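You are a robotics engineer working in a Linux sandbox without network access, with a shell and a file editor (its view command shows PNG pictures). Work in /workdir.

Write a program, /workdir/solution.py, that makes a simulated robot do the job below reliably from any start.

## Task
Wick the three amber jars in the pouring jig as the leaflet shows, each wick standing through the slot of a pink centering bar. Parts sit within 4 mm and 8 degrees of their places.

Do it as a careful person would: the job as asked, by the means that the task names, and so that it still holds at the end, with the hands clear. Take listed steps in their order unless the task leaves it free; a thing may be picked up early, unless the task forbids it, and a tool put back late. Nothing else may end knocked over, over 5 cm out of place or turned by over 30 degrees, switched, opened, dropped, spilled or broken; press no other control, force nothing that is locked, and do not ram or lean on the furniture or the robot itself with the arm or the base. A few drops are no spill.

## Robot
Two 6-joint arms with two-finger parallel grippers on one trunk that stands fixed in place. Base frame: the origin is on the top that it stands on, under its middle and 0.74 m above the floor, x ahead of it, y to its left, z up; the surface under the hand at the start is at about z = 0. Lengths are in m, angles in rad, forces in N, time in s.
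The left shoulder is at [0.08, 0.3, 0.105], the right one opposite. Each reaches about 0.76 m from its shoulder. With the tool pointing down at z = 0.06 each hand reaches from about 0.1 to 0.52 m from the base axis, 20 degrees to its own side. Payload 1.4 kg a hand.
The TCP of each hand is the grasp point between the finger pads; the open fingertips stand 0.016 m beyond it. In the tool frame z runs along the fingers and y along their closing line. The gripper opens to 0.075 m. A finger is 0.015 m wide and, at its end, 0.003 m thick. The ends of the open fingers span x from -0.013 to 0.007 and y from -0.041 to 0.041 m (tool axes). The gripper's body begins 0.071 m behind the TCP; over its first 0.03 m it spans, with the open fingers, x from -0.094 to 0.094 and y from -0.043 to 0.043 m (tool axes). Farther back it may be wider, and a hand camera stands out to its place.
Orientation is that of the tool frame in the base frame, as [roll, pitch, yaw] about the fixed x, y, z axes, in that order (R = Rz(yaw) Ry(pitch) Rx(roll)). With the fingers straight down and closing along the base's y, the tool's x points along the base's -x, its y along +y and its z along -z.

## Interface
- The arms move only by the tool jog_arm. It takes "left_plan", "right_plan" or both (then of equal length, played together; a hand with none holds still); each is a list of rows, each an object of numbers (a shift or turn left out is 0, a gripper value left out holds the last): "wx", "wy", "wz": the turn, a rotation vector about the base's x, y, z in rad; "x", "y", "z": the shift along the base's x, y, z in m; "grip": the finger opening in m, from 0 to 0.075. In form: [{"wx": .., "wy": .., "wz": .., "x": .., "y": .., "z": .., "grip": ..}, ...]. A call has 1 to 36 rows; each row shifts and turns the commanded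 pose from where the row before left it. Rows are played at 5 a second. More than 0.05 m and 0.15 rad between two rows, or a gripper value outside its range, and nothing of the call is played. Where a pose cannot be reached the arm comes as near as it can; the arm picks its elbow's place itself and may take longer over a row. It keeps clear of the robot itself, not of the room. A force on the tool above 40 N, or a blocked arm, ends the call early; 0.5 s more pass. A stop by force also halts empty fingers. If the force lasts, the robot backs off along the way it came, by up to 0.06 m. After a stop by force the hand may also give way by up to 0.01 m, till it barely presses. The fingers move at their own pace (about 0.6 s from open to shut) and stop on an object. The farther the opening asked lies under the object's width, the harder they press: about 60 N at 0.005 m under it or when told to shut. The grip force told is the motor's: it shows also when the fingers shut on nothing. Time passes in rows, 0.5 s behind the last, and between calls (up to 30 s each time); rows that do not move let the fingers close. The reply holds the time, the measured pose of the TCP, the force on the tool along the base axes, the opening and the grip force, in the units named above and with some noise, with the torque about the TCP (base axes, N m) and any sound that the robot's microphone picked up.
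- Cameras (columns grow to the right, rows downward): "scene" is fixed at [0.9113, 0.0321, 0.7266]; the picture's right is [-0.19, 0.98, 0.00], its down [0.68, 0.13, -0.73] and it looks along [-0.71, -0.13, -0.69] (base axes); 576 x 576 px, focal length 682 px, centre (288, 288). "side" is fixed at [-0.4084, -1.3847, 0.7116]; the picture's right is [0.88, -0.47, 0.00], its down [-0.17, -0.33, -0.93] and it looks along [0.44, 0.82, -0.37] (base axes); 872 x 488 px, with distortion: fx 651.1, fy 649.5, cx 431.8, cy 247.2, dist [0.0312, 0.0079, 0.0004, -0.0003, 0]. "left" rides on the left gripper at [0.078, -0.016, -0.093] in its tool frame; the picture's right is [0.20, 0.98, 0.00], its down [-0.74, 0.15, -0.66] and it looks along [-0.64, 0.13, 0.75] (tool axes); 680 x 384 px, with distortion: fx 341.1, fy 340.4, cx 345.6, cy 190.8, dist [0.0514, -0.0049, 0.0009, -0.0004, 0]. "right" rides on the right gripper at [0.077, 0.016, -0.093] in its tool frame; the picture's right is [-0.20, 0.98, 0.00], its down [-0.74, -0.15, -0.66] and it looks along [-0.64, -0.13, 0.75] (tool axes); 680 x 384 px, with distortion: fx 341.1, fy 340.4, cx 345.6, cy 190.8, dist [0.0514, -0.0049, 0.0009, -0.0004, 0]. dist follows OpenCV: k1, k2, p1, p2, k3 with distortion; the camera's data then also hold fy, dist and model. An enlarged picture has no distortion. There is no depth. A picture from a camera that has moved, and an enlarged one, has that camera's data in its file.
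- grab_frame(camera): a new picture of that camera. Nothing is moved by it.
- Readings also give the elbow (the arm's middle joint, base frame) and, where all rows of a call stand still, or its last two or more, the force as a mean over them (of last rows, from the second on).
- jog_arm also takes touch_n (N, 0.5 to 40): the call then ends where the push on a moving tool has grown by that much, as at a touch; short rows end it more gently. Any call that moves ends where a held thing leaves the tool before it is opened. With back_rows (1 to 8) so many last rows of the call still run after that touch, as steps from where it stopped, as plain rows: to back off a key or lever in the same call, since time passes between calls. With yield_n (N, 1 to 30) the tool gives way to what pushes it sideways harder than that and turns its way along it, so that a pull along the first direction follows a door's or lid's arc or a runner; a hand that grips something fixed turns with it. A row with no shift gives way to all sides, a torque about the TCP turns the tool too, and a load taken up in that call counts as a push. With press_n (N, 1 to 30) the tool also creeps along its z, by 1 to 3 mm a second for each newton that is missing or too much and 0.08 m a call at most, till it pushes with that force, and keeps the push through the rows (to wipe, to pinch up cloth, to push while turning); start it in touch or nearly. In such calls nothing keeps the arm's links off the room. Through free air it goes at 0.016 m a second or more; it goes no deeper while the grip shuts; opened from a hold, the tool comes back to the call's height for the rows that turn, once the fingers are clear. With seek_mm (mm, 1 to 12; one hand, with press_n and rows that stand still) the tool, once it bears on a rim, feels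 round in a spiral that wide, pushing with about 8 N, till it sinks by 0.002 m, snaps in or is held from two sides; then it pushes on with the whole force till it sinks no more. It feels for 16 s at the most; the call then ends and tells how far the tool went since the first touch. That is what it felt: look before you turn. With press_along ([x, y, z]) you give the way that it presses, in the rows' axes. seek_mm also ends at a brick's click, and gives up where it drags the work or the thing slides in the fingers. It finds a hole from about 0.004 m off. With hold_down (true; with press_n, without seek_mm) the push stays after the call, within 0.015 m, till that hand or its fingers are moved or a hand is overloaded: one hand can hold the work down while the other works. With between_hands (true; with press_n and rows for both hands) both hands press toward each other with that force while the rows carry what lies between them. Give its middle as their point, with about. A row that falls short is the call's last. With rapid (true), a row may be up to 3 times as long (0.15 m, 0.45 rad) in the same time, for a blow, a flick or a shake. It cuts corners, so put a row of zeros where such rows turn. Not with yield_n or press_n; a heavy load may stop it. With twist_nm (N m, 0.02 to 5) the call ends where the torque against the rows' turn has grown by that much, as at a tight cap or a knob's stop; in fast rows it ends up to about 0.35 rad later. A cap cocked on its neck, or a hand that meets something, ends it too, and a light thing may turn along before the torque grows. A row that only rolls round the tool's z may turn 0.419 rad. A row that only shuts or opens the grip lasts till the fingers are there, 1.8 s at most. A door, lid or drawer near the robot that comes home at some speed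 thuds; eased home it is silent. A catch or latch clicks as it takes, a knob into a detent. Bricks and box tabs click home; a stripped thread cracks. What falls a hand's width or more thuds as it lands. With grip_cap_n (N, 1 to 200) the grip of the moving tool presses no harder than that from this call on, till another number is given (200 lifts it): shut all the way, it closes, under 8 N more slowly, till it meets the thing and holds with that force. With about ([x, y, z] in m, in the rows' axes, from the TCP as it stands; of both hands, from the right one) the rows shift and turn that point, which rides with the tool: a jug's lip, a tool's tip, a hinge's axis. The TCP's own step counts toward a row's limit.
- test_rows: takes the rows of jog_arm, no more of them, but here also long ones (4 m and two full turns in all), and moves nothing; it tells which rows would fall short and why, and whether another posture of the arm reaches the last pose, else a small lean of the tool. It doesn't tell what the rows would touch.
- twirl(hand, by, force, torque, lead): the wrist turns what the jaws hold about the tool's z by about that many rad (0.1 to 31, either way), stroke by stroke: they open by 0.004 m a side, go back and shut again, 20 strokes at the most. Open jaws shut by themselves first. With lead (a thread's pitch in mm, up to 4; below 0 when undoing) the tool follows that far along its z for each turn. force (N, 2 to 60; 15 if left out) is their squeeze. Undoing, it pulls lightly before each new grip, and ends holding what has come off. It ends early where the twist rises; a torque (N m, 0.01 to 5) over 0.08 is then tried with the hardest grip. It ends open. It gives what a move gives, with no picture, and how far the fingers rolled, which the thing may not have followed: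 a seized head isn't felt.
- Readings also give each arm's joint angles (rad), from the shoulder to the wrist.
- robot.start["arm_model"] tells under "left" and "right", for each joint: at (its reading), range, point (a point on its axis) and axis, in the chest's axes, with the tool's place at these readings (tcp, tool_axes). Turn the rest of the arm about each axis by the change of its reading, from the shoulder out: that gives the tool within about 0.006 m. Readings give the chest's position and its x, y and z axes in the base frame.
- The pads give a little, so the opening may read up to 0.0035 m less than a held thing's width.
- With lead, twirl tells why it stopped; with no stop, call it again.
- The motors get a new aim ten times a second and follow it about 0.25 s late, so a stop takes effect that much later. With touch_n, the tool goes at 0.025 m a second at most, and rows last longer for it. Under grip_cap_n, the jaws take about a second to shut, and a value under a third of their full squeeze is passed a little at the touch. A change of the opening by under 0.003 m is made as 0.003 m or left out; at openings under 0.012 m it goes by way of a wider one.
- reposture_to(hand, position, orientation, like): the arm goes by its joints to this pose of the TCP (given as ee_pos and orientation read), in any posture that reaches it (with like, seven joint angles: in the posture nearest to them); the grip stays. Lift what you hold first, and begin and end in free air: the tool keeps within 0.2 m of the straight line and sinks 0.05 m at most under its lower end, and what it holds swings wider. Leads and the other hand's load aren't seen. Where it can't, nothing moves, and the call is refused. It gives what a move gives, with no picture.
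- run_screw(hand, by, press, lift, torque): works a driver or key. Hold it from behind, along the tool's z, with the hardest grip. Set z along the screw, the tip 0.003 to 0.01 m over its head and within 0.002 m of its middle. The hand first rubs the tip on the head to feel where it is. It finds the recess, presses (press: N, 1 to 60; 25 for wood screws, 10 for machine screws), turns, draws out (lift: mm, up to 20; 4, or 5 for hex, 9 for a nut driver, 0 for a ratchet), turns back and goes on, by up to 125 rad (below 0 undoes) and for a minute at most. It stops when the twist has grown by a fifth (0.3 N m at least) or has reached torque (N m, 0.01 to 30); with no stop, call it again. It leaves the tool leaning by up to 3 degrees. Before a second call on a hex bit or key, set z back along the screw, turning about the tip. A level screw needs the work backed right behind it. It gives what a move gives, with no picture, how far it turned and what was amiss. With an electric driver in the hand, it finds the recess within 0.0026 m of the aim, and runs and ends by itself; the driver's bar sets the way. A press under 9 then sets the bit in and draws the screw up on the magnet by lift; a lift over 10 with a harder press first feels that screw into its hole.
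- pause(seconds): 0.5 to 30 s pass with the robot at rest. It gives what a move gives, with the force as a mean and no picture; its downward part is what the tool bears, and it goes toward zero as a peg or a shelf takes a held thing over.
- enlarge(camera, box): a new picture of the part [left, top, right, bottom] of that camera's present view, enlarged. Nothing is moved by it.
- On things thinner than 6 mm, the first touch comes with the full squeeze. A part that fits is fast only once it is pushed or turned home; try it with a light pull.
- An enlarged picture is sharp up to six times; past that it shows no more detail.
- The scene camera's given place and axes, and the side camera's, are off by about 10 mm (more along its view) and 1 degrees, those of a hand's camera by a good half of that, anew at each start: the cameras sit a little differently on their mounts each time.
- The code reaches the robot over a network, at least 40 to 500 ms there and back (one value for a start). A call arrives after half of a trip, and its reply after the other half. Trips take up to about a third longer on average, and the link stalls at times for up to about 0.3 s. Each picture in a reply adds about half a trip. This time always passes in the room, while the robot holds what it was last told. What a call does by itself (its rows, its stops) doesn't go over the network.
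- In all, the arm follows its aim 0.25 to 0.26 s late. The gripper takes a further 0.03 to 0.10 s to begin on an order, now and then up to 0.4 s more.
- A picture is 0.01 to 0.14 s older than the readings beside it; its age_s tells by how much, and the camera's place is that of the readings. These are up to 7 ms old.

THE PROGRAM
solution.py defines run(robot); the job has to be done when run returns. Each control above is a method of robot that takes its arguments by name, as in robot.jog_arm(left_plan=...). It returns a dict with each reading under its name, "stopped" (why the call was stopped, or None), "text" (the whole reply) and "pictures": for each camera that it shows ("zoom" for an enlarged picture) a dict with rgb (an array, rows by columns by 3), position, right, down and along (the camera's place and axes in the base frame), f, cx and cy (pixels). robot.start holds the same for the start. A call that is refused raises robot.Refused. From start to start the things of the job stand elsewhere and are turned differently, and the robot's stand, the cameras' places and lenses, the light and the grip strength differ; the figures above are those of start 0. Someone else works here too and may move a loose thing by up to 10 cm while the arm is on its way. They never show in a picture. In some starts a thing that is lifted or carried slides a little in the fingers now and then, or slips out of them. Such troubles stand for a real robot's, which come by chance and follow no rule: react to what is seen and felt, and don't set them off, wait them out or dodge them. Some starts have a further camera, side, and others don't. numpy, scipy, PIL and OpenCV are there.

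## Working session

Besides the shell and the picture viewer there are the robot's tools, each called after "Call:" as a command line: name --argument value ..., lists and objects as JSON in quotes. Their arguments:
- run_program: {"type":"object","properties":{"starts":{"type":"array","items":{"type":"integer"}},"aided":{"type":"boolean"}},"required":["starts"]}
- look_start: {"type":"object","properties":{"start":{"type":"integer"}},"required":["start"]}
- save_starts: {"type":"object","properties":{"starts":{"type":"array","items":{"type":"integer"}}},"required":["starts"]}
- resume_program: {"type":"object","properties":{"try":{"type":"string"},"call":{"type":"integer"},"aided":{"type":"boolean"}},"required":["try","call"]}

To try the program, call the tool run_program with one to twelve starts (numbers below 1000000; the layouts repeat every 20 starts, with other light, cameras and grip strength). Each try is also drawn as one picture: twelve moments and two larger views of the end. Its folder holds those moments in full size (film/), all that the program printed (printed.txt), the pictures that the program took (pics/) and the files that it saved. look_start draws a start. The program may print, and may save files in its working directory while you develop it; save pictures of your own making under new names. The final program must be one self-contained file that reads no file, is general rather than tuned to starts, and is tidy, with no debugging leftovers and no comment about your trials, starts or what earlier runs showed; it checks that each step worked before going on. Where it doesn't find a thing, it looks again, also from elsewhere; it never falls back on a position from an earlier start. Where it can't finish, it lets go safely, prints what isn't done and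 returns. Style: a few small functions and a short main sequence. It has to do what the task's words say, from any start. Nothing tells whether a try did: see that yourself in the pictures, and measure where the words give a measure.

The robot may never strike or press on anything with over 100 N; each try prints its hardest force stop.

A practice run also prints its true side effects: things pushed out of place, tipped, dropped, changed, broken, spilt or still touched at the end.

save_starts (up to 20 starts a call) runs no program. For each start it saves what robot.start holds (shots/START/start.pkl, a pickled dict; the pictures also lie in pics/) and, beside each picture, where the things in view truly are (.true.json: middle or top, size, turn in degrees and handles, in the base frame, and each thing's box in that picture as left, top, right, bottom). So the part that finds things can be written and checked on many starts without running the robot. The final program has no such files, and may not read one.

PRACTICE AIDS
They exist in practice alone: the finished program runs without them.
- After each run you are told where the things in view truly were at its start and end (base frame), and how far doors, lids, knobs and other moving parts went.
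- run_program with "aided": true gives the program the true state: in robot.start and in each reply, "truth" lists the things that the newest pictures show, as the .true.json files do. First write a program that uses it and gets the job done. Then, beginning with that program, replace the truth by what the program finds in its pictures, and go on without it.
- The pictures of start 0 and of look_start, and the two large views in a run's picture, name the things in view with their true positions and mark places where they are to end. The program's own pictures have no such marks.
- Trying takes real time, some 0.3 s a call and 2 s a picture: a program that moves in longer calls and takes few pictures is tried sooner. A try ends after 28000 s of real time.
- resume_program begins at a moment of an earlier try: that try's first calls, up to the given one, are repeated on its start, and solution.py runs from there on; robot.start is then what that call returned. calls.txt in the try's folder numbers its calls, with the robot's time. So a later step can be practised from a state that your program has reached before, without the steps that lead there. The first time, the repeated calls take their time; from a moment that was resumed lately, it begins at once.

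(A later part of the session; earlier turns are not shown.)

```bash
cd /workdir && cat src/d_chain.py src/e_arm.py src/f_kinds.py
```

```text
# ---------------------------------------------------------------- kinematics

JOINTS = [0, 1, 3, 4, 5, 6]
ERROR_SIZES = np.r_[[2.5 * DEG] * 6,                          # joint zeros
                    0.02, 0.02, 0.008, [1 * DEG] * 3,         # the arm's foot
                    [0.7 * DEG] * 6,                          # sag per N m
                    [0.7 * MM] * 3, [0.2 * DEG] * 3,          # the tool
                    [0.5 * MM] * 3, [0.12 * DEG] * 3]         # the rest, which holds near one posture only


def tool_down(heading, pitch=0.0):
    """Fingers down, the camera looking along the heading, the tips swung ahead by the pitch."""
    return rot(heading * Z) @ rot(-pitch * Y) @ np.diag([-1.0, 1, -1])


class Chain:
    """An arm's kinematics, with errors (joint zeros, base, tool, sag) that are learnt from its camera."""

    def __init__(self, start, side):
        model, chest = start['arm_model'][side], np.array(start['chest position'])
        self.at, self.limits = np.array(model['at'])[JOINTS], np.array(model['range'])[JOINTS]
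        self.points, self.axes = np.array(model['point'])[JOINTS] + chest, unit(np.array(model['axis'])[JOINTS])
        self.tool = pose(model['tcp'] + chest, Rotation.from_matrix(np.array(model['tool_axes']).T).as_matrix())
        self.errors, self.cov = np.zeros(30), np.diag(ERROR_SIZES ** 2)

    def frames(self, q, base=np.eye(4)):
        """Tool poses, joint points and joint axes for rows of joint angles."""
        T, points, axes = np.tile(base, (len(q), 1, 1)), [], []
        for angle, point, axis in zip((q - self.at).T, self.points, self.axes):
            points.append(T[:, :3, :3] @ point + T[:, :3, 3])
            axes.append(T[:, :3, :3] @ axis)
            step = np.tile(np.eye(4), (len(q), 1, 1))
            step[:, :3, :3] = Rotation.from_rotvec(np.outer(angle, axis)).as_matrix()
            step[:, :3, 3] = point - step[:, :3, :3] @ point
            T = T @ step
        return T @ self.tool, np.stack(points, 1), np.stack(axes, 1)

    def true_frames(self, q, errors=None):
        """The same with the errors applied."""
        zeros, base, sag, tool, rest = (self.errors if errors is None else errors).reshape(5, 6)
        T, points, axes = self.frames(q + zeros)
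        lever = (T @ [-0.03, 0, -0.12, 1])[:, None, :3] - points
        load = np.sum(np.cross(lever, -12 * Z) * axes, -1)
        foot = pose(self.points[0])
        T, points, axes = self.frames(q + zeros + sag * load, foot @ from_twist(base) @ inv(foot))
        return T @ from_twist(tool + rest), points, axes

    def solve(self, poses, frames=None, near=None):
        """Joint angles for tool poses, and how far they stay from their limits (below 0: out of reach)."""
        poses, frames = np.reshape(poses, (-1, 4, 4)), frames or self.true_frames
        wrist = (poses @ [-0.04, 0, -0.17, 1])[:, :2] - self.points[0, :2]
        bearing = np.arctan2(wrist[:, 1], wrist[:, 0])
        roll = (np.arctan2(-poses[:, 0, 1], poses[:, 1, 1]) - bearing + np.pi) % (2 * np.pi) - np.pi
        q = np.tile(self.at if near is None else near, (len(poses), 1))
        if near is None:
            q[:, 0], q[:, 5] = bearing * self.axes[0, 2], roll * np.sign(self.axes[5, 2])
        for _ in range(25):
            T, points, axes = frames(q)
            turn = Rotation.from_matrix(poses[:, :3, :3] @ T[:, :3, :3].transpose(0, 2, 1)).as_rotvec()
            miss = np.c_[poses[:, :3, 3] - T[:, :3, 3], 0.3 * turn]
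            if np.abs(miss).max() < 1e-5:
                break
            J = np.concatenate([np.cross(axes, T[:, None, :3, 3] - points), 0.3 * axes], -1)
            step = np.linalg.solve(J @ J.transpose(0, 2, 1) + 1e-5 * np.eye(6), J @ miss[..., None])[..., 0]
            q = q + step * 0.5 / np.maximum(np.abs(step).max(1, keepdims=True), 0.5)
        margin = np.minimum(q - self.limits[:, 0], self.limits[:, 1] - q).min(1)
        return q, np.where(np.abs(miss).max(1) < 2e-4, margin, -1)

    def predict(self, q):
        """The true tool pose, its covariance, and its slopes by the errors."""
        T = self.true_frames(q[None])[0][0]
        slopes = np.transpose([to_twist(inv(T) @ self.true_frames(q[None], self.errors + step)[0][0]) / 1e-4
                               for step in 1e-4 * np.eye(30)])
        return T, slopes @ self.cov @ slopes.T + spread(0.15, 0.04), slopes

    def learn(self, q, hand):
        """Kalman step from a hand that was fitted to pictures with predict() as its prior."""
        T, cov, slopes = self.predict(q)
        gain = self.cov @ slopes.T @ inv(cov)
        change = gain @ to_twist(inv(T) @ hand.T)
        self.cov = self.cov - gain @ (cov - hand.doubt) @ gain.T
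        self.cov += np.diag((0.002 * ERROR_SIZES) ** 2) + np.diag((0.03 * change) ** 2)
        self.errors = self.errors + change

    def forget(self, turned):
        """Lets the posture-bound errors fade as the joints turn."""
        keep = np.r_[np.ones(24), np.full(6, np.exp(-turned / 0.6))]
        self.errors = self.errors * keep
        self.cov = self.cov * np.outer(keep, keep) + np.diag((1 - keep ** 2) * ERROR_SIZES ** 2)


# ---------------------------------------------------------------- arms

OPEN, TOUCH = 0.075, 6.5
TIPS = np.array([0, 0, 0.013])


class Trouble(Exception):
    """A step did not work out."""


def camera_pose(picture):
    axes = np.column_stack([picture['right'], picture['down'], picture['along']])
    return pose(picture['position'], Rotation.from_matrix(axes).as_matrix())


def clearance(parts, obstacles, enough=0.03):
    """About the least distance between any of the parts and any obstacle or the table."""
    least = enough
    placed = [(other.shape, other.T) for other in obstacles]
    middles = np.array([apply(T, shape.middle) for shape, T in placed]).reshape(-1, 3)
    radii = np.array([shape.radius for shape, _ in placed])
    for part in parts:
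        here = part.T
        least = min(least, apply(here, part.shape.cloud)[:, 2].min())
        apart = norm(middles - apply(here, part.shape.middle), axis=1) - radii - part.shape.radius
        for i in np.flatnonzero(apart < least):
            shape, T = placed[i]
            between = inv(T) @ here
            least = min(least, shape.distance(apply(between, part.shape.cloud)).min(),
                        part.shape.distance(apply(inv(between), shape.cloud)).min())
    return least


def rows_between(start, end, stride, swing):
    """Equal rows for jog_arm, none longer than the stride and the swing."""
    shift, turn = end[:3, 3] - start[:3, 3], rotvec(end[:3, :3] @ start[:3, :3].T)
    count = int(max(norm(shift) / stride, norm(turn) / swing)) + 1
    return [dict(zip(('x', 'y', 'z', 'wx', 'wy', 'wz'), (np.r_[shift, turn] / count).tolist())) for _ in range(count)]


class Arm:
    """One arm, moved by true tool poses in the jig's world."""

    def __init__(self, cell, side, start):
        self.cell, self.side, self.sign = cell, side, 1 if side == 'left' else -1
        self.chain, self.q, self.load, self.fixes, self.trail = Chain(start, side), None, None, 0, []
        self.read(start)
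        self.lens = start['pictures'][side]
        self.mount = inv(self.reading) @ camera_pose(self.lens)

    def read(self, reply):
        """Takes over a reply's readings."""
        value = lambda name: reply[f'{self.side}_{name}']
        self.reading = pose(value('ee_pos'), Rotation.from_euler('xyz', value('orientation')).as_matrix())
        self.gap, self.force = value('finger_gap'), np.array(value('contact_force'))
        q = self.chain.solve(self.reading, self.chain.frames, np.array(value('joint angles'))[JOINTS])[0][0]
        self.chain.forget(0 if self.q is None else norm(q - self.q))
        self.q = q
        self.renew()

    def renew(self):
        """Works out where hand and shoulder truly are."""
        T, cov, _ = self.chain.predict(self.q)
        self.hand = Body(T, cov=cov)
        self.shoulder = Body(pose((self.chain.points[0] + self.chain.errors[6:9]) * (X + Y)), SHOULDER)
        if self.load:
            self.load.parent = self.hand

    def parts(self, hand, gap):
        """Two fingers, palm and camera of the hand."""
        fingers = [Body(pose(side * gap / 2 * Y), shape, parent=hand) for side, shape in FINGERS.items()]
        return fingers + [Body(np.eye(4), PALM, parent=hand), Body(self.mount, CAMERA, parent=hand)]

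    def links(self, q):
        """Upper arm and forearm at these joint angles."""
        _, (points,), (axes,) = self.chain.true_frames(q[None])
        lines = [(points[i], unit(points[i + 1] - points[i])) for i in (1, 2)]
        return [Body(pose(at, np.column_stack([np.cross(axes[1], way), axes[1], way])), LINK) for at, way in lines]

    def bearing(self, point):
        return np.arctan2(*(point - self.shoulder.T[:3, 3])[1::-1])

    def reachable(self, T):
        """The pose, leaned outward no more than it takes to reach it."""
        axis = rot(self.bearing(T[:3, 3]) * Z) @ -Y
        poses = [pose(T[:3, 3], rot(axis * lean * DEG) @ T[:3, :3]) for lean in range(0, 60, 3)]
        margin = self.chain.solve(poses)[1]
        return poses[np.argmax(np.minimum(margin, 4 * DEG))]

    def lookout(self, x, y, heading, pitch, z=0.19):
        """A pose to look from; y and the heading (degrees) count toward the arm's own side."""
        place = np.array([x, self.sign * y, z])
        roll = np.clip(self.sign * heading * DEG - self.bearing(place), -95 * DEG, 95 * DEG)
        return self.reachable(pose(place, tool_down(self.bearing(place) + roll, pitch * DEG)))

    def jog(self, rows):
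        """Plays rows; returns why they were stopped, if they were."""
        for first in range(0, len(rows), 36):
            reply = self.cell.robot.jog_arm(**{self.side + '_plan': rows[first:first + 36]})
            for arm in self.cell.arms:
                arm.read(reply)
            if self.load and (not self.holds(self.load.grasp) or 'left the tool' in (reply['stopped'] or '')):
                lost, self.load = self.load, None
                self.cell.forget(lost)
                raise Trouble(f'a {lost.kind.name} slipped out of the fingers')
            if reply['stopped']:
                return reply['stopped']

    def rows(self, path, stride, swing=0.12):
        """The rows that lead through a path of joint angles."""
        poses = [self.reading, *self.chain.frames(path)[0]]
        return [row for a, b in zip(poses, poses[1:]) for row in rows_between(a, b, stride, swing)]

    def may_go(self, T, nearer):
        """Whether the arm gets to the pose, and by so much nearer, without meeting the robot itself."""
        posts = [self.cell.trunk] + [arm.shoulder for arm in self.cell.arms]
        way = min(((post.T - T)[:3, 3] * (X + Y) for post in posts), key=norm)
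        if norm(way) > 0.2:
            return True
        q = self.chain.solve(shifted(T, nearer * unit(way)))[0][0]
        rows = self.rows(np.linspace(self.q, q, 9)[1:], 1, 4)
        return 'meet' not in self.cell.robot.test_rows(**{self.side + '_plan': rows})['text']

    def step(self, T, stride=0.008):
        """A short straight move."""
        q, margin = self.chain.solve(T, near=self.q)
        if margin[0] < -2 * DEG:
            raise Trouble(f'the {self.side} arm cannot reach its aim')
        rows = self.rows(q, stride)
        self.trail += rows
        return self.jog(rows)

    def retrace(self, mark):
        """Undoes the steps since the trail was this long, and with them any push that they built up."""
        self.jog([{axis: -value for axis, value in row.items()} for row in self.trail[mark:][::-1]])

    def settle(self, T, within=0.6 * MM, tries=5):
        """Corrects what the soft joints fell short by."""
        for _ in range(tries):
            miss = to_twist(inv(T) @ self.hand.T)
            if norm(miss[:3]) < within and norm(miss[3:]) < 15 * within:
                break
            if self.step(T):
                raise Trouble(f'the {self.side} arm was stopped')

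    def advance(self, T, stride=0.005):
        """Goes straight to T in short steps and stops where something holds it back; returns how far short it is."""
        start, lag = self.hand.T, 0
        way, along = to_twist(inv(start) @ T), unit((T - start)[:3, 3])
        count = int(norm(way[:3]) / stride) + 1
        short = lambda aim: (aim - self.hand.T)[:3, 3] @ along
        for k in range(1, count + 4):
            aim = start @ from_twist(way * min(1, k / count))
            stopped = self.step(aim)
            lag += short(aim)
            if stopped or -self.force @ along > TOUCH or lag > 0.012 or k >= count and short(T) < 0.6 * MM:
                break
        return short(T)

    def grip(self, gap):
        if gap == 0 or abs(gap - self.gap) > 0.002:
            self.jog([{'grip': float(gap)}, {'x': 0.0}])

    def holds(self, grasp):
        return max(grasp.width - 0.005, 0.1 * MM) < self.gap < grasp.width + 0.003

    def room(self, T, gap, obstacles, load=None):
        """The clearance that the hand and its load would have at this pose."""
        hand = Body(T)
        carried = [Body(load.local, load.shape, parent=hand)] if load else []
        return clearance(self.parts(hand, gap) + carried, obstacles)

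    def route(self, goal, height):
        """Joint angles along a way up to the height, across, and down to the goal."""
        legs = []
        for T in (self.hand.T, goal):
            rises = np.linspace(0, max(height - T[2, 3], 0), int(max(height - T[2, 3], 0) / 0.02) + 2)[1:]
            legs.append(self.chain.solve([self.reachable(shifted(T, rise * Z)) for rise in rises])[0])
        count = int(np.abs(legs[1][-1] - legs[0][-1]).max() / 0.07) + 2
        return np.vstack([legs[0][:-1], np.linspace(legs[0][-1], legs[1][-1], count), legs[1][-2::-1],
                          self.chain.solve(goal)[0]])

    def travel(self, goal, lowest=0.0):
        """Goes to the goal by the lowest way that keeps clear of everything known."""
        self.cell.aim = goal
        if self.chain.solve(goal)[1][0] < -2 * DEG:
            raise Trouble(f'the {self.side} arm cannot reach its aim')
        obstacles = self.cell.obstacles(self, [self.load])
        room = lambda T: self.room(T, self.gap, obstacles, self.load)
        ends = [(T[:3, 3], room(T)) for T in (self.hand.T, goal)]
        best = None
        for height in np.arange(max(lowest, min(self.hand.T[2, 3], goal[2, 3])), 0.33, 0.025):
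            path = self.route(goal, height)
            poses = self.chain.true_frames(path)[0]
            lack = max(min(0.018, *(gap + 0.3 * norm(T[:3, 3] - at) - MM for at, gap in ends)) - room(T) for T in poses)
            if best is None or lack < best[0] - MM:
                best = lack, path
            if lack <= 0:
                break
        if best[0] > 0.012:
            raise Trouble(f'the {self.side} arm finds no free way')
        if self.jog(self.rows(best[1], 0.025)):
            raise Trouble(f'the {self.side} arm was stopped on its way')


# ---------------------------------------------------------------- the parts

def probes(inner, outer):
    """Points that should (+1) and should not (-1) show a thing's colour, its origin first."""
    return np.array([(*p, 1) for p in [(0, 0, 0), *inner]] + [(*p, -1) for p in outer]) * (MM, MM, MM, 1)


def turned(degrees):
    return pose(R=rot(np.array(degrees) * DEG))


Take = namedtuple('Take', 'cost T gap')


class Grasp:
    """The tool's pose in a part's frame, from where the fingertips touch it (mm), turned and then pitched.

    The fingers may come in askew by one of the slack angles: shutting, they turn the part square.
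    Set down on the board, the grasp's frame is turned by `down`; from there the part settles by itself.
    """

    def __init__(self, touch, pitch, width, cost, turn=(0, 0, 0), slack=((0, 0, 0),), down=(0, 0, 0)):
        frame = pose(np.array(touch) * MM) @ turned(turn)
        tool = pose(R=tool_down(0, pitch * DEG)) @ pose(-TIPS)
        self.T, self.down, self.width = frame @ tool, (turned(down) @ inv(frame))[:3, :3], width * MM
        self.takes = [Take(cost + (norm(skew) / 10) ** 2 + tight, frame @ turned(skew) @ tool,
                           min(OPEN, (width + spare + 0.3 * norm(skew)) * MM))
                      for skew in slack for tight, spare in ((0, 18), (1.5, 9))]


class Kind:
    """One sort of part: how it looks, rests, is gripped and goes into its place.

    seat: its height over the board when in place. entry: how far above that it first meets the work.
    `grasps` take it to its place; `helpers` only serve to set it down in a handier way.
    """

    def __init__(self, name, shape, probes, rests, turns, seat, entry, grasps, helpers):
        self.name, self.shape, self.probes = name, shape, probes
        self.rests = [turned(turn)[:3, :3] for turn in rests]
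        self.turns = [turned(360 * i / turns * Z) for i in range(turns)]
        self.ups = [rest[2] @ turn[:3, :3] for rest in self.rests for turn in self.turns] + [-Z]
        self.seat, self.entry, self.grasps, self.helpers = seat * MM, entry * MM, grasps, helpers

    def settled(self, R):
        """The nearest way of resting on a level surface."""
        up = max(self.ups, key=lambda up: up @ R[2])
        return R @ rot(unit(np.cross(up, R[2])) * np.arccos(min(1, up @ R[2])))

    def resting(self, R, spot, ground):
        """The pose in which it meets the ground, let down over a spot."""
        points = self.shape.cloud @ R.T + spot * (X + Y)
        return pose((*spot[:2], np.max(ground(points) - points[:, 2])), R)


ROLLS, TWISTS = box(range(-21, 22, 7), (0,), (0,)), box((0,), (0,), (-14, 0, 14))
SKEWS = box(range(-35, 36, 7), (0,), (-20, 0, 20))
JARS = Kind(
    'jar', JAR, probes(ring(23, -24, 6) + ring(23, 24, 6), ring(42, 0, 6)),
    rests=[(0, 0, 0), (0, 90, 0)], turns=24, seat=36, entry=16,
    grasps=[Grasp((0, 0, 4), pitch, 56, abs(pitch - 10) / 30) for pitch in (0, 10, 20, 30, 45)],
    helpers=[Grasp((0, 0, 0), pitch, 56, 1 + abs(lean) / 12, down=(0, lean, 0)) for pitch, lean in
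             ((45, 0), (55, 0), (-45, 0), (-55, -8), (105, 90), (-75, -90), (135, 90), (-135, -90))])
WICKS = Kind(
    'wick', WICK, probes(box((0,), (0,), (-32, -20, -10, 10, 20, 32, 42)),
                         ring(16, 10, 4) + 2 * box((0,), (0,), (-62, 62))),
    rests=[(0, 0, 0), (0, 96, 0), (93, 0, 0)], turns=2, seat=57, entry=56,
    grasps=[Grasp((0, 0, 29), pitch, 1.8, abs(pitch - 12) / 15, (0, 0, 90)) for pitch in (10, 15, 20, 25, 35, 45, 55)],
    helpers=[Grasp((0, 0, 0), pitch, width, 1, (0, 0, turn), TWISTS)
             for width, turn in ((12.7, 0), (1.8, 90)) for pitch in (60, -56)]
    + [Grasp((np.sign(pitch) * deep, 0, -18), pitch, width, 8, (0, 0, turn), TWISTS, (0, np.sign(pitch) * 95, 0))
       for deep, width, turn in ((3, 12.7, 0), (0, 1.8, 90)) for pitch in (110, -80)])
BARS = Kind(
    'bar', BAR, probes(box((-33, -17, 17, 33), (-8, 8), (2,)),
                       box((-25, 25), (-24, 24), (0,)) + box((-50, 50), (0,), (0,))),
    rests=[(0, 0, 0), (90, 0, 0), (180, 0, 0)], turns=2, seat=69, entry=42,
    grasps=[Grasp((0, 0, z), pitch, 24, abs(pitch - 10) / 30 + max(z, 0), slack=ROLLS)
            for pitch in (-10, 0, 10, 20) for z in (-1.5, 1.5)],
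    helpers=[Grasp((x, 0, 1), pitch, 24, 2 + abs(x) / 10, slack=SKEWS) for x in (0, 25, -25) for pitch in (0, 20, 38)]
    + [Grasp((x, side * 3, z), pitch, width, abs(pitch) / 30 + abs(x) / 10,
             (-side * 90, 0, 0), SKEWS, (-side * 52, 0, 0))
       for x, z, width, pitches in ((0, 0, 16, (-15, 0, 15, 30, 42)), (-22, 0, 16, (-15, 0, 15, 30, 42)),
                                    (21, 0, 16, (-10, 0, 10)), (32, 2.5, 11, (-10, 0, 10)))
       for pitch in pitches for side in (1, -1)]
    + [Grasp((x, 0, 1), pitch, 24, 2, (180, 0, 0), ROLLS, (0, lean, 0))
       for x, pitch, lean in ((27, -36, -106), (-27, 40, 106))])
KINDS = JARS, WICKS, BARS


class Thing(Body):
    """A jar, wick or bar; `level` tells that it rests on one flat surface, `sure` that its top is known."""

    def __init__(self, kind, T, level):
        super().__init__(T, kind.shape)
        self.kind, self.level, self.grasp, self.sure, self.seatings = kind, level, None, kind is not JARS, 0
        self.loosen(5)

    @property
    def upright(self):
        return self.T[2, 2] > 0.75

    def loosen(self, mm):
        """Expects it to rest within about so many millimetres of where it was.

        A jar's turn about its axis does not show, a wick's only faintly.
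        """
        T = pose(self.T[:3, 3], self.kind.settled(self.T[:3, :3])) if self.level else self.T
        hidden = self.kind is JARS and (abs(T[2, 2]) > 0.5 or not self.level) or self.kind is WICKS and mm < 2
        spin = 0.1 if hidden else 3 * mm
        if self.level:
            cov = reframed(spread((mm, mm, 0.7), (0.7, 0.7, spin)), pose(R=T[:3, :3].T))
        else:
            cov = spread(mm, (2 * mm, 2 * mm, spin))
        self.parent = None
        self.expect(T, cov)

    def grip(self, arm, local, mm):
        """Expects it between the pads, where it may have slid and swung, or be canted if they stand too wide."""
        cant = 2.5 * mm if arm.gap > self.grasp.width - 0.15 * MM else 0.6
        self.parent, self.level = arm.hand, False
        self.expect(local, reframed(spread((mm, 0.3, mm), (cant, 1.2 * mm, 0.6)), inv(local) @ pose(TIPS / 2)))
```

```bash
cd /workdir && cat src/g_finding.py src/h_cell.py
```

```text
# ---------------------------------------------------------------- finding things

SPOTS = np.array([(x, y, 0) for x in np.arange(0.06, 0.58, 0.005) for y in np.arange(-0.5, 0.5, 0.005)])
FAINT, CLEAR = 0.28, 0.35
HEADINGS = [rot(angle * DEG * Z) for angle in range(0, 360, 12)]


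def votes(colour, points, views, others, alike=()):
    """How well the points have the colour, as a mean over the views that see them before nothing of like colour."""
    total, count = np.zeros(len(points)), np.zeros(len(points))
    for view in views:
        seen, eye = np.flatnonzero(view.sees(points, others)), view.T[:3, 3]
        for body in alike:
            seen = seen[np.isinf(first_hit(eye, unit(points[seen] - eye), body, 2 * MM))]
        if len(seen):
            pixels, depth = view.project(points[seen])
            reach = 0.002 * view.focal[0] / np.median(depth)
            rgb, pixels = view.patch(pixels, 3 * reach + 4)
            fit = cv2.dilate(colour_map(rgb, colour), np.ones((2 * round(reach) + 1,) * 2))
            total[seen] += cv2.GaussianBlur(fit, (0, 0), reach / 2)[tuple(pixels.round().astype(int).T[::-1])]
            count[seen] += 1
    return total / (count + 0.3)


def guesses(colour, probes, middles, rest, views, others, count):
    """The likeliest poses by colour alone. A probe is a point and +1 or -1: whether it should have the colour."""
    alike = [body for body in others if {body.shape.colour, colour} <= {'amber', 'wick'}]
    middles = middles[votes(colour, middles + rest @ probes[0, :3], views, others, alike) > 0.2]
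    points = middles[:, None, None] + np.array([probes[:, :3] @ (turn @ rest).T for turn in HEADINGS])
    cells, which = np.unique((points.reshape(-1, 3) / 0.002).round().astype(int) @ [1 << 24, 1 << 12, 1],
                             return_index=True, return_inverse=True)[1:]
    fits = votes(colour, points.reshape(-1, 3)[cells], views, others, alike)[which].reshape(points.shape[:3])
    scores, found = fits ** (2 - probes[:, 3]) @ probes[:, 3] / np.sum(probes[:, 3] > 0), []
    while len(found) < count and scores.max(initial=0) > 0.2:
        i, k = np.unravel_index(scores.argmax(), scores.shape)
        found.append((scores[i, k], pose(middles[i], HEADINGS[k] @ rest)))
        scores[norm(middles - middles[i], axis=1) < 0.025] = 0
    return found


def find_jig(view):
    """How well the jig agrees with this one view, and its pose by that view."""
    spots = probes(box((44, -44, 128, -128), (0, 34, -34), (0,)) + box(POCKETS, (36, -36), (0,)),
                   box(range(-120, 121, 60), (65, -65), (-11,)) + box((155, -155), (25, -25), (-11,)))
    best = 0, None
    for _, T in guesses('wood', spots, SPOTS[::3] + JIG_TOP * Z, np.eye(3), [view], [], 4):
        foot = pose((BOARD_TOP - JIG_TOP) * Z, rot(np.pi * (T[0, 1] < 0) * Z))
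        jig = Body(T @ foot, JIG, spread(np.array([8, 8, 15]), 3.5))
        search(jig, [(view, jig)], [], [10, 7, 5, 3, 2])
        jig.prior = jig.local
        refine([jig], [(view, jig), (view, Body(np.eye(4), BOARD, parent=jig))], [jig], [6, 3, 2, 1])
        score, share = agreement([(view, jig)], [])
        best = max(best, (score * min(1, 1.5 * share), jig.T), key=lambda entry: entry[0])
    return best


def best_views(thing, views, others, count=4):
    """The views that show most of the thing, largest."""
    points = apply(thing.T, thing.shape.cloud)
    worth = [view.sees(points, others, thing).mean() ** 2 * np.sqrt(view.focal[0] / view.project(points)[1].mean())
             for view in views]
    return [views[i] for i in np.argsort(worth)[::-1][:count] if worth[i] > 0.15 * max(worth) + 1]


def fit_loosely(thing, views, others):
    """Fits a thing that may be some millimetres off; returns how well it then agrees."""
    pairs = [(view, thing) for view in best_views(thing, views, others)]
    search(thing, pairs, others, [5, 4, 3, 2, 1.5])
    thing.loosen(3)
    refine([thing], pairs, others, [3, 2, 1.5])
    return agreement(pairs, others, 3)[0]


def absent(thing, views, others):
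    """Whether some view looks at where the thing was, and none shows its colour there."""
    points = apply(thing.T, thing.kind.probes[thing.kind.probes[:, 3] > 0, :3])
    others = [other for other in others if other is not thing]
    views = [view for view in views if view.sees(points, others).mean() > 0.8]
    return max((votes(thing.shape.colour, points, [view], others).mean() for view in views), default=1) < 0.15


def candidates(cell, kind, T):
    """What a hint may stand for: colour does not tell every heading, nor whether it leans on the board's edge."""
    angles = (0, 180) if abs(T[2, 2]) < 0.5 else (0, 60, 120) if kind is WICKS else (0,)
    around = np.array(ring(0.02 + np.abs(kind.shape.cloud[:, :2]).max(), 0))
    heights = cell.ground(T[:3, 3] + around)
    downhill = unit((heights.max() - heights) @ around)
    for R in (rot(angle * DEG * Z) @ T[:3, :3] for angle in angles):
        for height in np.unique(heights[heights < JIG_TOP] if heights.min() < JIG_TOP else heights):
            yield Thing(kind, kind.resting(R, T[:3, 3], lambda points: height), True)
        for tilt in (11, 22) if np.ptp(heights) and kind is not WICKS else ():
            yield Thing(kind, kind.resting(rot(np.cross(Z, downhill) * tilt * DEG) @ R, T[:3, 3], cell.ground), False)


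def plausibility(cell, thing):
    """Favours things that stand upright and level, and that neither float nor sink in."""
    points = apply(thing.T, thing.shape.cloud)
    off = points[:, 2].min() - cell.ground(thing.T[None, :3, 3] if thing.level else points).min()
    return 0.03 * thing.level - 0.05 * (not thing.upright) - 25 * max(0, abs(off) - 0.002)


def identify(cell, kind, hints, views):
    """The thing that fits best near the hinted poses, after its score."""
    return max(((fit_loosely(thing, views, cell.solids()) + plausibility(cell, thing), thing)
                for T in hints for thing in candidates(cell, kind, T)), key=lambda entry: entry[0])


def find_in_places(cell, kind, views):
    """Adds the things of a kind that stand in their places and are not known yet."""
    for place in cell.places(kind):
        lacking = [other for other in KINDS if all(thing.kind is not other for thing in cell.at(place))]
        if len(cell.all(kind)) < 3 and lacking[:1] == [kind]:
            thing = Thing(kind, place, True)
            if fit_loosely(thing, views, cell.solids()) > CLEAR:
                cell.things.append(thing)


def find(cell, kind, views, spots):
    """Adds the loose things of a kind that the views show at the spots and that are not known yet."""
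    free = lambda T: all(other.shape.distance(apply(inv(other.T), T[:3, 3])) > 0.004 for other in cell.things)
    missing, ground, hints, found = 3 - len(cell.all(kind)), cell.ground(spots), [], []
    for rest, height in itertools.product(kind.rests, np.unique(ground)) if missing else []:
        middles = spots[ground == height] + (height - (kind.shape.cloud @ rest[2]).min()) * Z
        hints += guesses(kind.shape.colour, kind.probes, middles, rest, views, cell.solids(), 5)
    hints.sort(key=lambda hint: -hint[0])
    for _ in range(missing + 3):
        hints = [hint for hint in hints if free(hint[1])]
        if not hints or sum(worth > 1.2 * hints[0][0] for worth, _ in found) >= missing:
            break
        near = [norm((T - hints[0][1])[:2, 3]) < 0.025 for _, T in hints]
        poses = {round(T[2, 2], 1): T for (vote, T), here in zip(hints[::-1], near[::-1])
                 if here and vote > 0.7 * hints[0][0]}
        score, thing = identify(cell, kind, poses.values(), views)
        thing.sure |= thing.upright and not cell.doubted
        if score + 0.5 * max(0, hints[0][0] - 0.6) > FAINT and free(thing.T):
            cell.things.append(thing)
            found.append((score * hints[0][0] * (3 if thing.upright else 2) * 0.7 ** cell.doubts(thing), thing))
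        hints = [hint for hint, here in zip(hints, near) if not here]
    for _, thing in sorted(found, key=lambda entry: -entry[0])[missing:]:
        cell.things.remove(thing)


def find_all(cell, views, spots):
    for kind in KINDS:
        find_in_places(cell, kind, views)
        find(cell, kind, views, spots)


# ---------------------------------------------------------------- the workplace

def zoom_box(lens, T, points):
    """A box round the points in the picture of a camera at this pose; None if they are out of it."""
    local = apply(inv(T), points)
    flat = local[:, :2] / np.maximum(local[:, 2:], 1e-3)
    flat = flat * (1 + lens.get('dist', [0])[0] * np.minimum(np.sum(flat ** 2, 1, keepdims=True), 2))
    pixels, size = flat * lens['f'] + (lens['cx'], lens['cy']), np.array(lens['rgb'].shape[1::-1])
    middle = (pixels.min(0) + pixels.max(0)) / 2
    half = size / 2 * np.clip(np.max((np.ptp(pixels, axis=0) + 16) / size), 1 / 5, 1)
    if np.all((middle > 0) & (middle < size)):
        middle = np.clip(middle, half, size - half)
        return [round(edge) for edge in np.r_[middle - half, middle + half]]


class Cell:
    """The robot, and what it knows of the things before it. The jig fixes the frame."""

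    def __init__(self, robot):
        self.robot, self.jig, self.surveys = robot, None, 0
        self.things, self.doubted, self.shunned = [], [], []
        self.arms = [Arm(self, side, robot.start) for side in ('left', 'right')]
        self.cameras, self.greys, self.aim = list(self.arms), defaultdict(list), np.eye(4)
        self.lens = robot.start['pictures']['scene']
        self.scene = Body(camera_pose(self.lens), cov=spread(12, 1))
        self.trunk = Body(np.eye(4), TRUNK)
        self.fixed, self.leaflet = [self.trunk], []

    def all(self, kind):
        return [thing for thing in self.things if thing.kind is kind]

    def solids(self):
        return self.fixed + self.things

    def ground(self, points):
        """The height of the table, the board or the jig at these points."""
        return np.max([np.where(body.shape.distance(apply(inv(body.T), points * (X + Y) + (top - MM) * Z)) < 0, top, 0)
                       for body, top in ((self.board, BOARD_TOP), (self.jig, JIG_TOP))], 0)

    def places(self, kind):
        return [self.jig.T @ pose((x * MM, 0, kind.seat)) for x in POCKETS]

    def at(self, place):
        """The things that stand in or over the same pocket."""
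        return [thing for thing in self.things if thing.parent is None and norm((thing.T - place)[:2, 3]) < 0.02]

    def over(self, place):
        """The things that reach over the pocket with any part."""
        return [thing for thing in self.things
                if norm((apply(thing.T, thing.shape.cloud) - place[:3, 3])[:, :2], axis=1).min() < 0.03]

    def forget(self, thing):
        """Gives up a thing that is no longer where it was thought to be."""
        self.things.remove(thing)
        self.doubted.append(thing.T[:3, 3])

    def doubts(self, thing):
        """How often a thing was given up at this spot."""
        return sum(norm((spot - thing.T[:3, 3])[:2]) < 0.015 for spot in self.doubted)

    def robot_parts(self, arms):
        return [part for arm in arms for part in arm.parts(arm.hand, arm.gap) + arm.links(arm.q) + [arm.shoulder]]

    def obstacles(self, arm, but):
        """All that the arm's hand must keep clear of, but for the things named."""
        others = self.robot_parts([other for other in self.arms if other is not arm])
        return [body for body in self.solids() if body not in but] + self.leaflet + others + [arm.shoulder]

    def view(self, arm=None, focus=None):
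        """A new picture from an arm's camera or the scene's; with a focus, enlarged round those points if they show."""
        name, lens, parent, mount = (arm.side, arm.lens, arm.hand, arm.mount) if arm else \
            ('scene', self.lens, self.scene, np.eye(4))
        blockers = self.robot_parts([other for other in self.arms if other is not arm])
        blockers += arm.parts(arm.hand, arm.gap)[:3] if arm else []
        if focus is None:
            picture = self.robot.grab_frame(camera=name)['pictures'][name]
        else:
            box = zoom_box(lens, parent.T @ mount, focus)
            if not box or View(lens, mount, parent, blockers).sees(focus, self.leaflet).mean() < 0.2:
                return None
            picture = self.robot.enlarge(camera=name, box=box)['pictures']['zoom']
        return self.balanced(View(picture, mount, parent, blockers), self.greys[name])

    def balanced(self, view, greys):
        """Takes the colour cast out of a view, by how the grey board looks to its camera."""
        if self.jig and len(greys) < 9:
            points = apply(self.jig.T, np.array(box(range(-220, 221, 20), range(70, 190, 15), (0,))) * MM)
            columns, rows = view.project(points[view.sees(points, self.solids())])[0].astype(int).T
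            greys += [np.median(view.image[rows, columns], 0) + 1] if len(rows) > 60 else []
        if greys:
            grey = np.median(greys, 0)
            view.white = 255 * np.clip(grey / grey.max(), 0.75, 1) * np.clip(grey.max() / 165, 0.6, 1)
        return view

    def calibrate(self, arm):
        """Finds where the arm's camera sits, from the fingers in its pictures."""
        mount, pairs = Body(arm.mount, cov=spread(np.array([4.5, 4.5, 9]), 0.4)), []
        for gap in (0.03, OPEN):
            arm.grip(gap)
            view = View(self.robot.grab_frame(camera=arm.side)['pictures'][arm.side], np.eye(4), mount)
            pairs += [(view, finger) for finger in arm.parts(None, arm.gap)[:2]]
        search(mount, pairs, [], [5, 4, 3, 2, 1.5, 1, 1])
        refine([mount], pairs, [], [2, 1, 1])
        arm.mount = mount.T

    def anchor(self, view):
        """Looks for the jig in a view. The first to show it fixes the frame; the scene camera is set right by it."""
        score, T = find_jig(view)
        if score < 0.42:
            return False
        first = not self.jig
        if first:
            self.jig = Body(pose((*T[:2, 3], BOARD_TOP), rot(np.arctan2(T[1, 0], T[0, 0]) * Z)), JIG)
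            self.board, self.leaflet = Body(self.jig.T, BOARD), [Body(self.jig.T, LEAFLET)]
            self.fixed += [self.jig, self.board]
        if view.parent is self.scene:
            self.scene.local = self.jig.T @ inv(T) @ self.scene.T
            self.scene.prior = self.scene.prior if first else self.scene.local
            refine([self.scene], [(view, self.jig), (view, self.board)], self.solids(), [2, 1])
            self.scene.expect(self.scene.T, self.scene.doubt + spread(0.2, 0.02))
            self.cameras.append(None)
        return True

    def overview(self):
        """The scene camera's view in a list, which is empty while that camera cannot be set right."""
        view = self.view()
        return [view] if None in self.cameras or self.anchor(view) else []

    def fix(self, arm, view, q):
        """Corrects the arm by the jig and the board in a view taken at these joint angles; tells whether they showed.

        While the arm may still be far off, only a fit of the pockets' rims is believed.
        """
        hand, pairs, known = view.parent, [(view, self.jig), (view, self.board)], arm.fixes >= 3
        hand.expect(*arm.chain.predict(q)[:2])
        best = 0.2, hand.prior, None
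        for spans in ([], [5, 3, 2], [12, 9, 7, 5, 3, 2], [20, 16, 12, 9, 7, 5, 3, 2]):
            hand.local = hand.prior
            search(hand, pairs[:1], self.solids(), spans)
            refine([hand], pairs, self.solids(), [5, 3, 2, 1])
            rims, share = agreement(pairs[:1], self.solids(), outlines=False)
            score = max(rims - 0.1, known and agreement(pairs[:1], self.solids())[0])
            if score > best[0] + 0.02 and share > 0.15 and hand.surprise() < 40:
                best = score, hand.local, hand.doubt
            if best[0] > 0.45 or known and len(spans) > 3:
                break
        _, hand.local, hand.doubt = best
        if hand.doubt is None:
            return False
        arm.chain.learn(q, hand)
        arm.fixes += 1
        arm.renew()
        return True

    def station(self, arm):
        """Where an idle arm waits, its camera looking at the jig from a little before its line."""
        return arm.lookout(self.jig.T[0, 3] + 0.15, arm.sign * self.jig.T[1, 3] + 0.28, -80, 35, 0.17)

    def outlooks(self, arm):
        """Poses from which the arm's camera sees the jig and the table round it; others at each survey."""
        x, y, swing = self.jig.T[0, 3], arm.sign * self.jig.T[1, 3], (0, 1, -1)[self.surveys % 3]
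        return [arm.lookout(x - 0.06, y + 0.05, -15 + 25 * swing, 0, 0.18),
                arm.lookout(x + 0.15, y + 0.1, -125, 5 - 15 * swing, 0.18),
                arm.lookout(0.21 + 0.03 * swing, 0.15, 25 + 20 * swing, 0),
                arm.lookout(0.22 - 0.04 * swing, 0.43, -90, 0), self.station(arm)]

    def start(self):
        """Raises the arms, calibrates their cameras and finds the jig."""
        first = View(self.lens, np.eye(4), self.scene, self.robot_parts(self.arms))
        for arm in self.arms:
            arm.travel(arm.lookout(0.24, 0.24, -80, 15, 0.21), 0.2)
        for arm in self.arms:
            self.calibrate(arm)
        found = self.anchor(self.view()) or self.anchor(first)
        for x, y, heading in ((0.3, 0.42, -60), (0.15, 0.5, 20), (0.2, 0.17, -30)):
            if not found:
                for arm in self.arms:
                    arm.travel(arm.lookout(x, y, heading, 10, 0.21), 0.2)
                found = any(self.anchor(self.view(arm)) for arm in (None, *self.arms))
        if not found:
            raise Trouble('the jig is not to be seen')

    def survey(self):
        """Looks over the table with every camera."""
        views, unfixed = [], []
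        for arm in self.arms:
            for T in self.outlooks(arm):
                arm.travel(arm.reachable(T), 0.17)
                views.append(self.view(arm))
                if not self.fix(arm, views[-1], arm.q):
                    unfixed.append((arm, views[-1], arm.q))
        for arm, view, q in unfixed:
            self.fix(arm, view, q)
        self.trunk.local = pose(np.mean([arm.chain.errors[6:9] for arm in self.arms], 0) * (X + Y))
        self.surveys += 1
        if min(arm.fixes for arm in self.arms) < 2:
            raise Trouble('a hand camera does not make out the jig')
        return views + self.overview()

    def park(self, arm):
        """Sends the arm to its station, unless it is there; returns the views that this gave."""
        if norm((arm.hand.T - self.station(arm))[:3, 3]) < 0.02:
            return []
        arm.travel(self.station(arm), 0.15)
        arm.grip(OPEN)
        return [self.refresh(arm)]

    def make_way(self, arm, poses):
        """Parks the other arm, and turns it aside if the hand would come near it over these poses."""
        other, = set(self.arms) - {arm}
        self.park(other)
        raised = [shifted(T, rise * Z) for T in poses for rise in (0.03, 0.08, 0.13)]
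        if min(arm.room(T, OPEN, self.robot_parts([other])) for T in raised) < 0.025:
            other.travel(other.lookout(0.33, 0.5, -55, 35, 0.17), 0.15)

    def refresh(self, arm):
        """Checks the arm's pose against the jig; returns the view."""
        view = self.view(arm)
        self.fix(arm, view, arm.q)
        view.parent = arm.hand
        return view

    def zooms(self, focus):
        """Enlarged views of the points from each camera that has them in sight."""
        return [view for view in (self.view(camera, focus) for camera in self.cameras) if view]

    def close_views(self, things):
        return self.zooms(np.vstack([apply(thing.T, 1.35 * thing.shape.cloud) for thing in things]))

    def look(self, arm, things):
        """Fits the cameras and the things to close pictures; returns how well each thing agrees, glass made up for."""
        views = self.close_views(things)
        own = {thing: [(view, thing) for view in views] for thing in things}
        for thing in things:
            seek(thing, own[thing], self.solids(), 8)
        eyes = [other.hand for other in self.arms] + [self.scene]
        pairs = list(itertools.product(views, things + [self.jig, self.board]))
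        refine(eyes + things, pairs, self.solids(), [3, 2, 1.5, 1])
        scores = [agreement(own[thing], self.solids())[0] * (1.4 if thing.kind is JARS else 1) for thing in things]
        if min(scores) > CLEAR:
            arm.chain.learn(arm.q, arm.hand)
        self.scene.local = self.scene.prior
        for other in self.arms:
            other.renew()
        return scores
```

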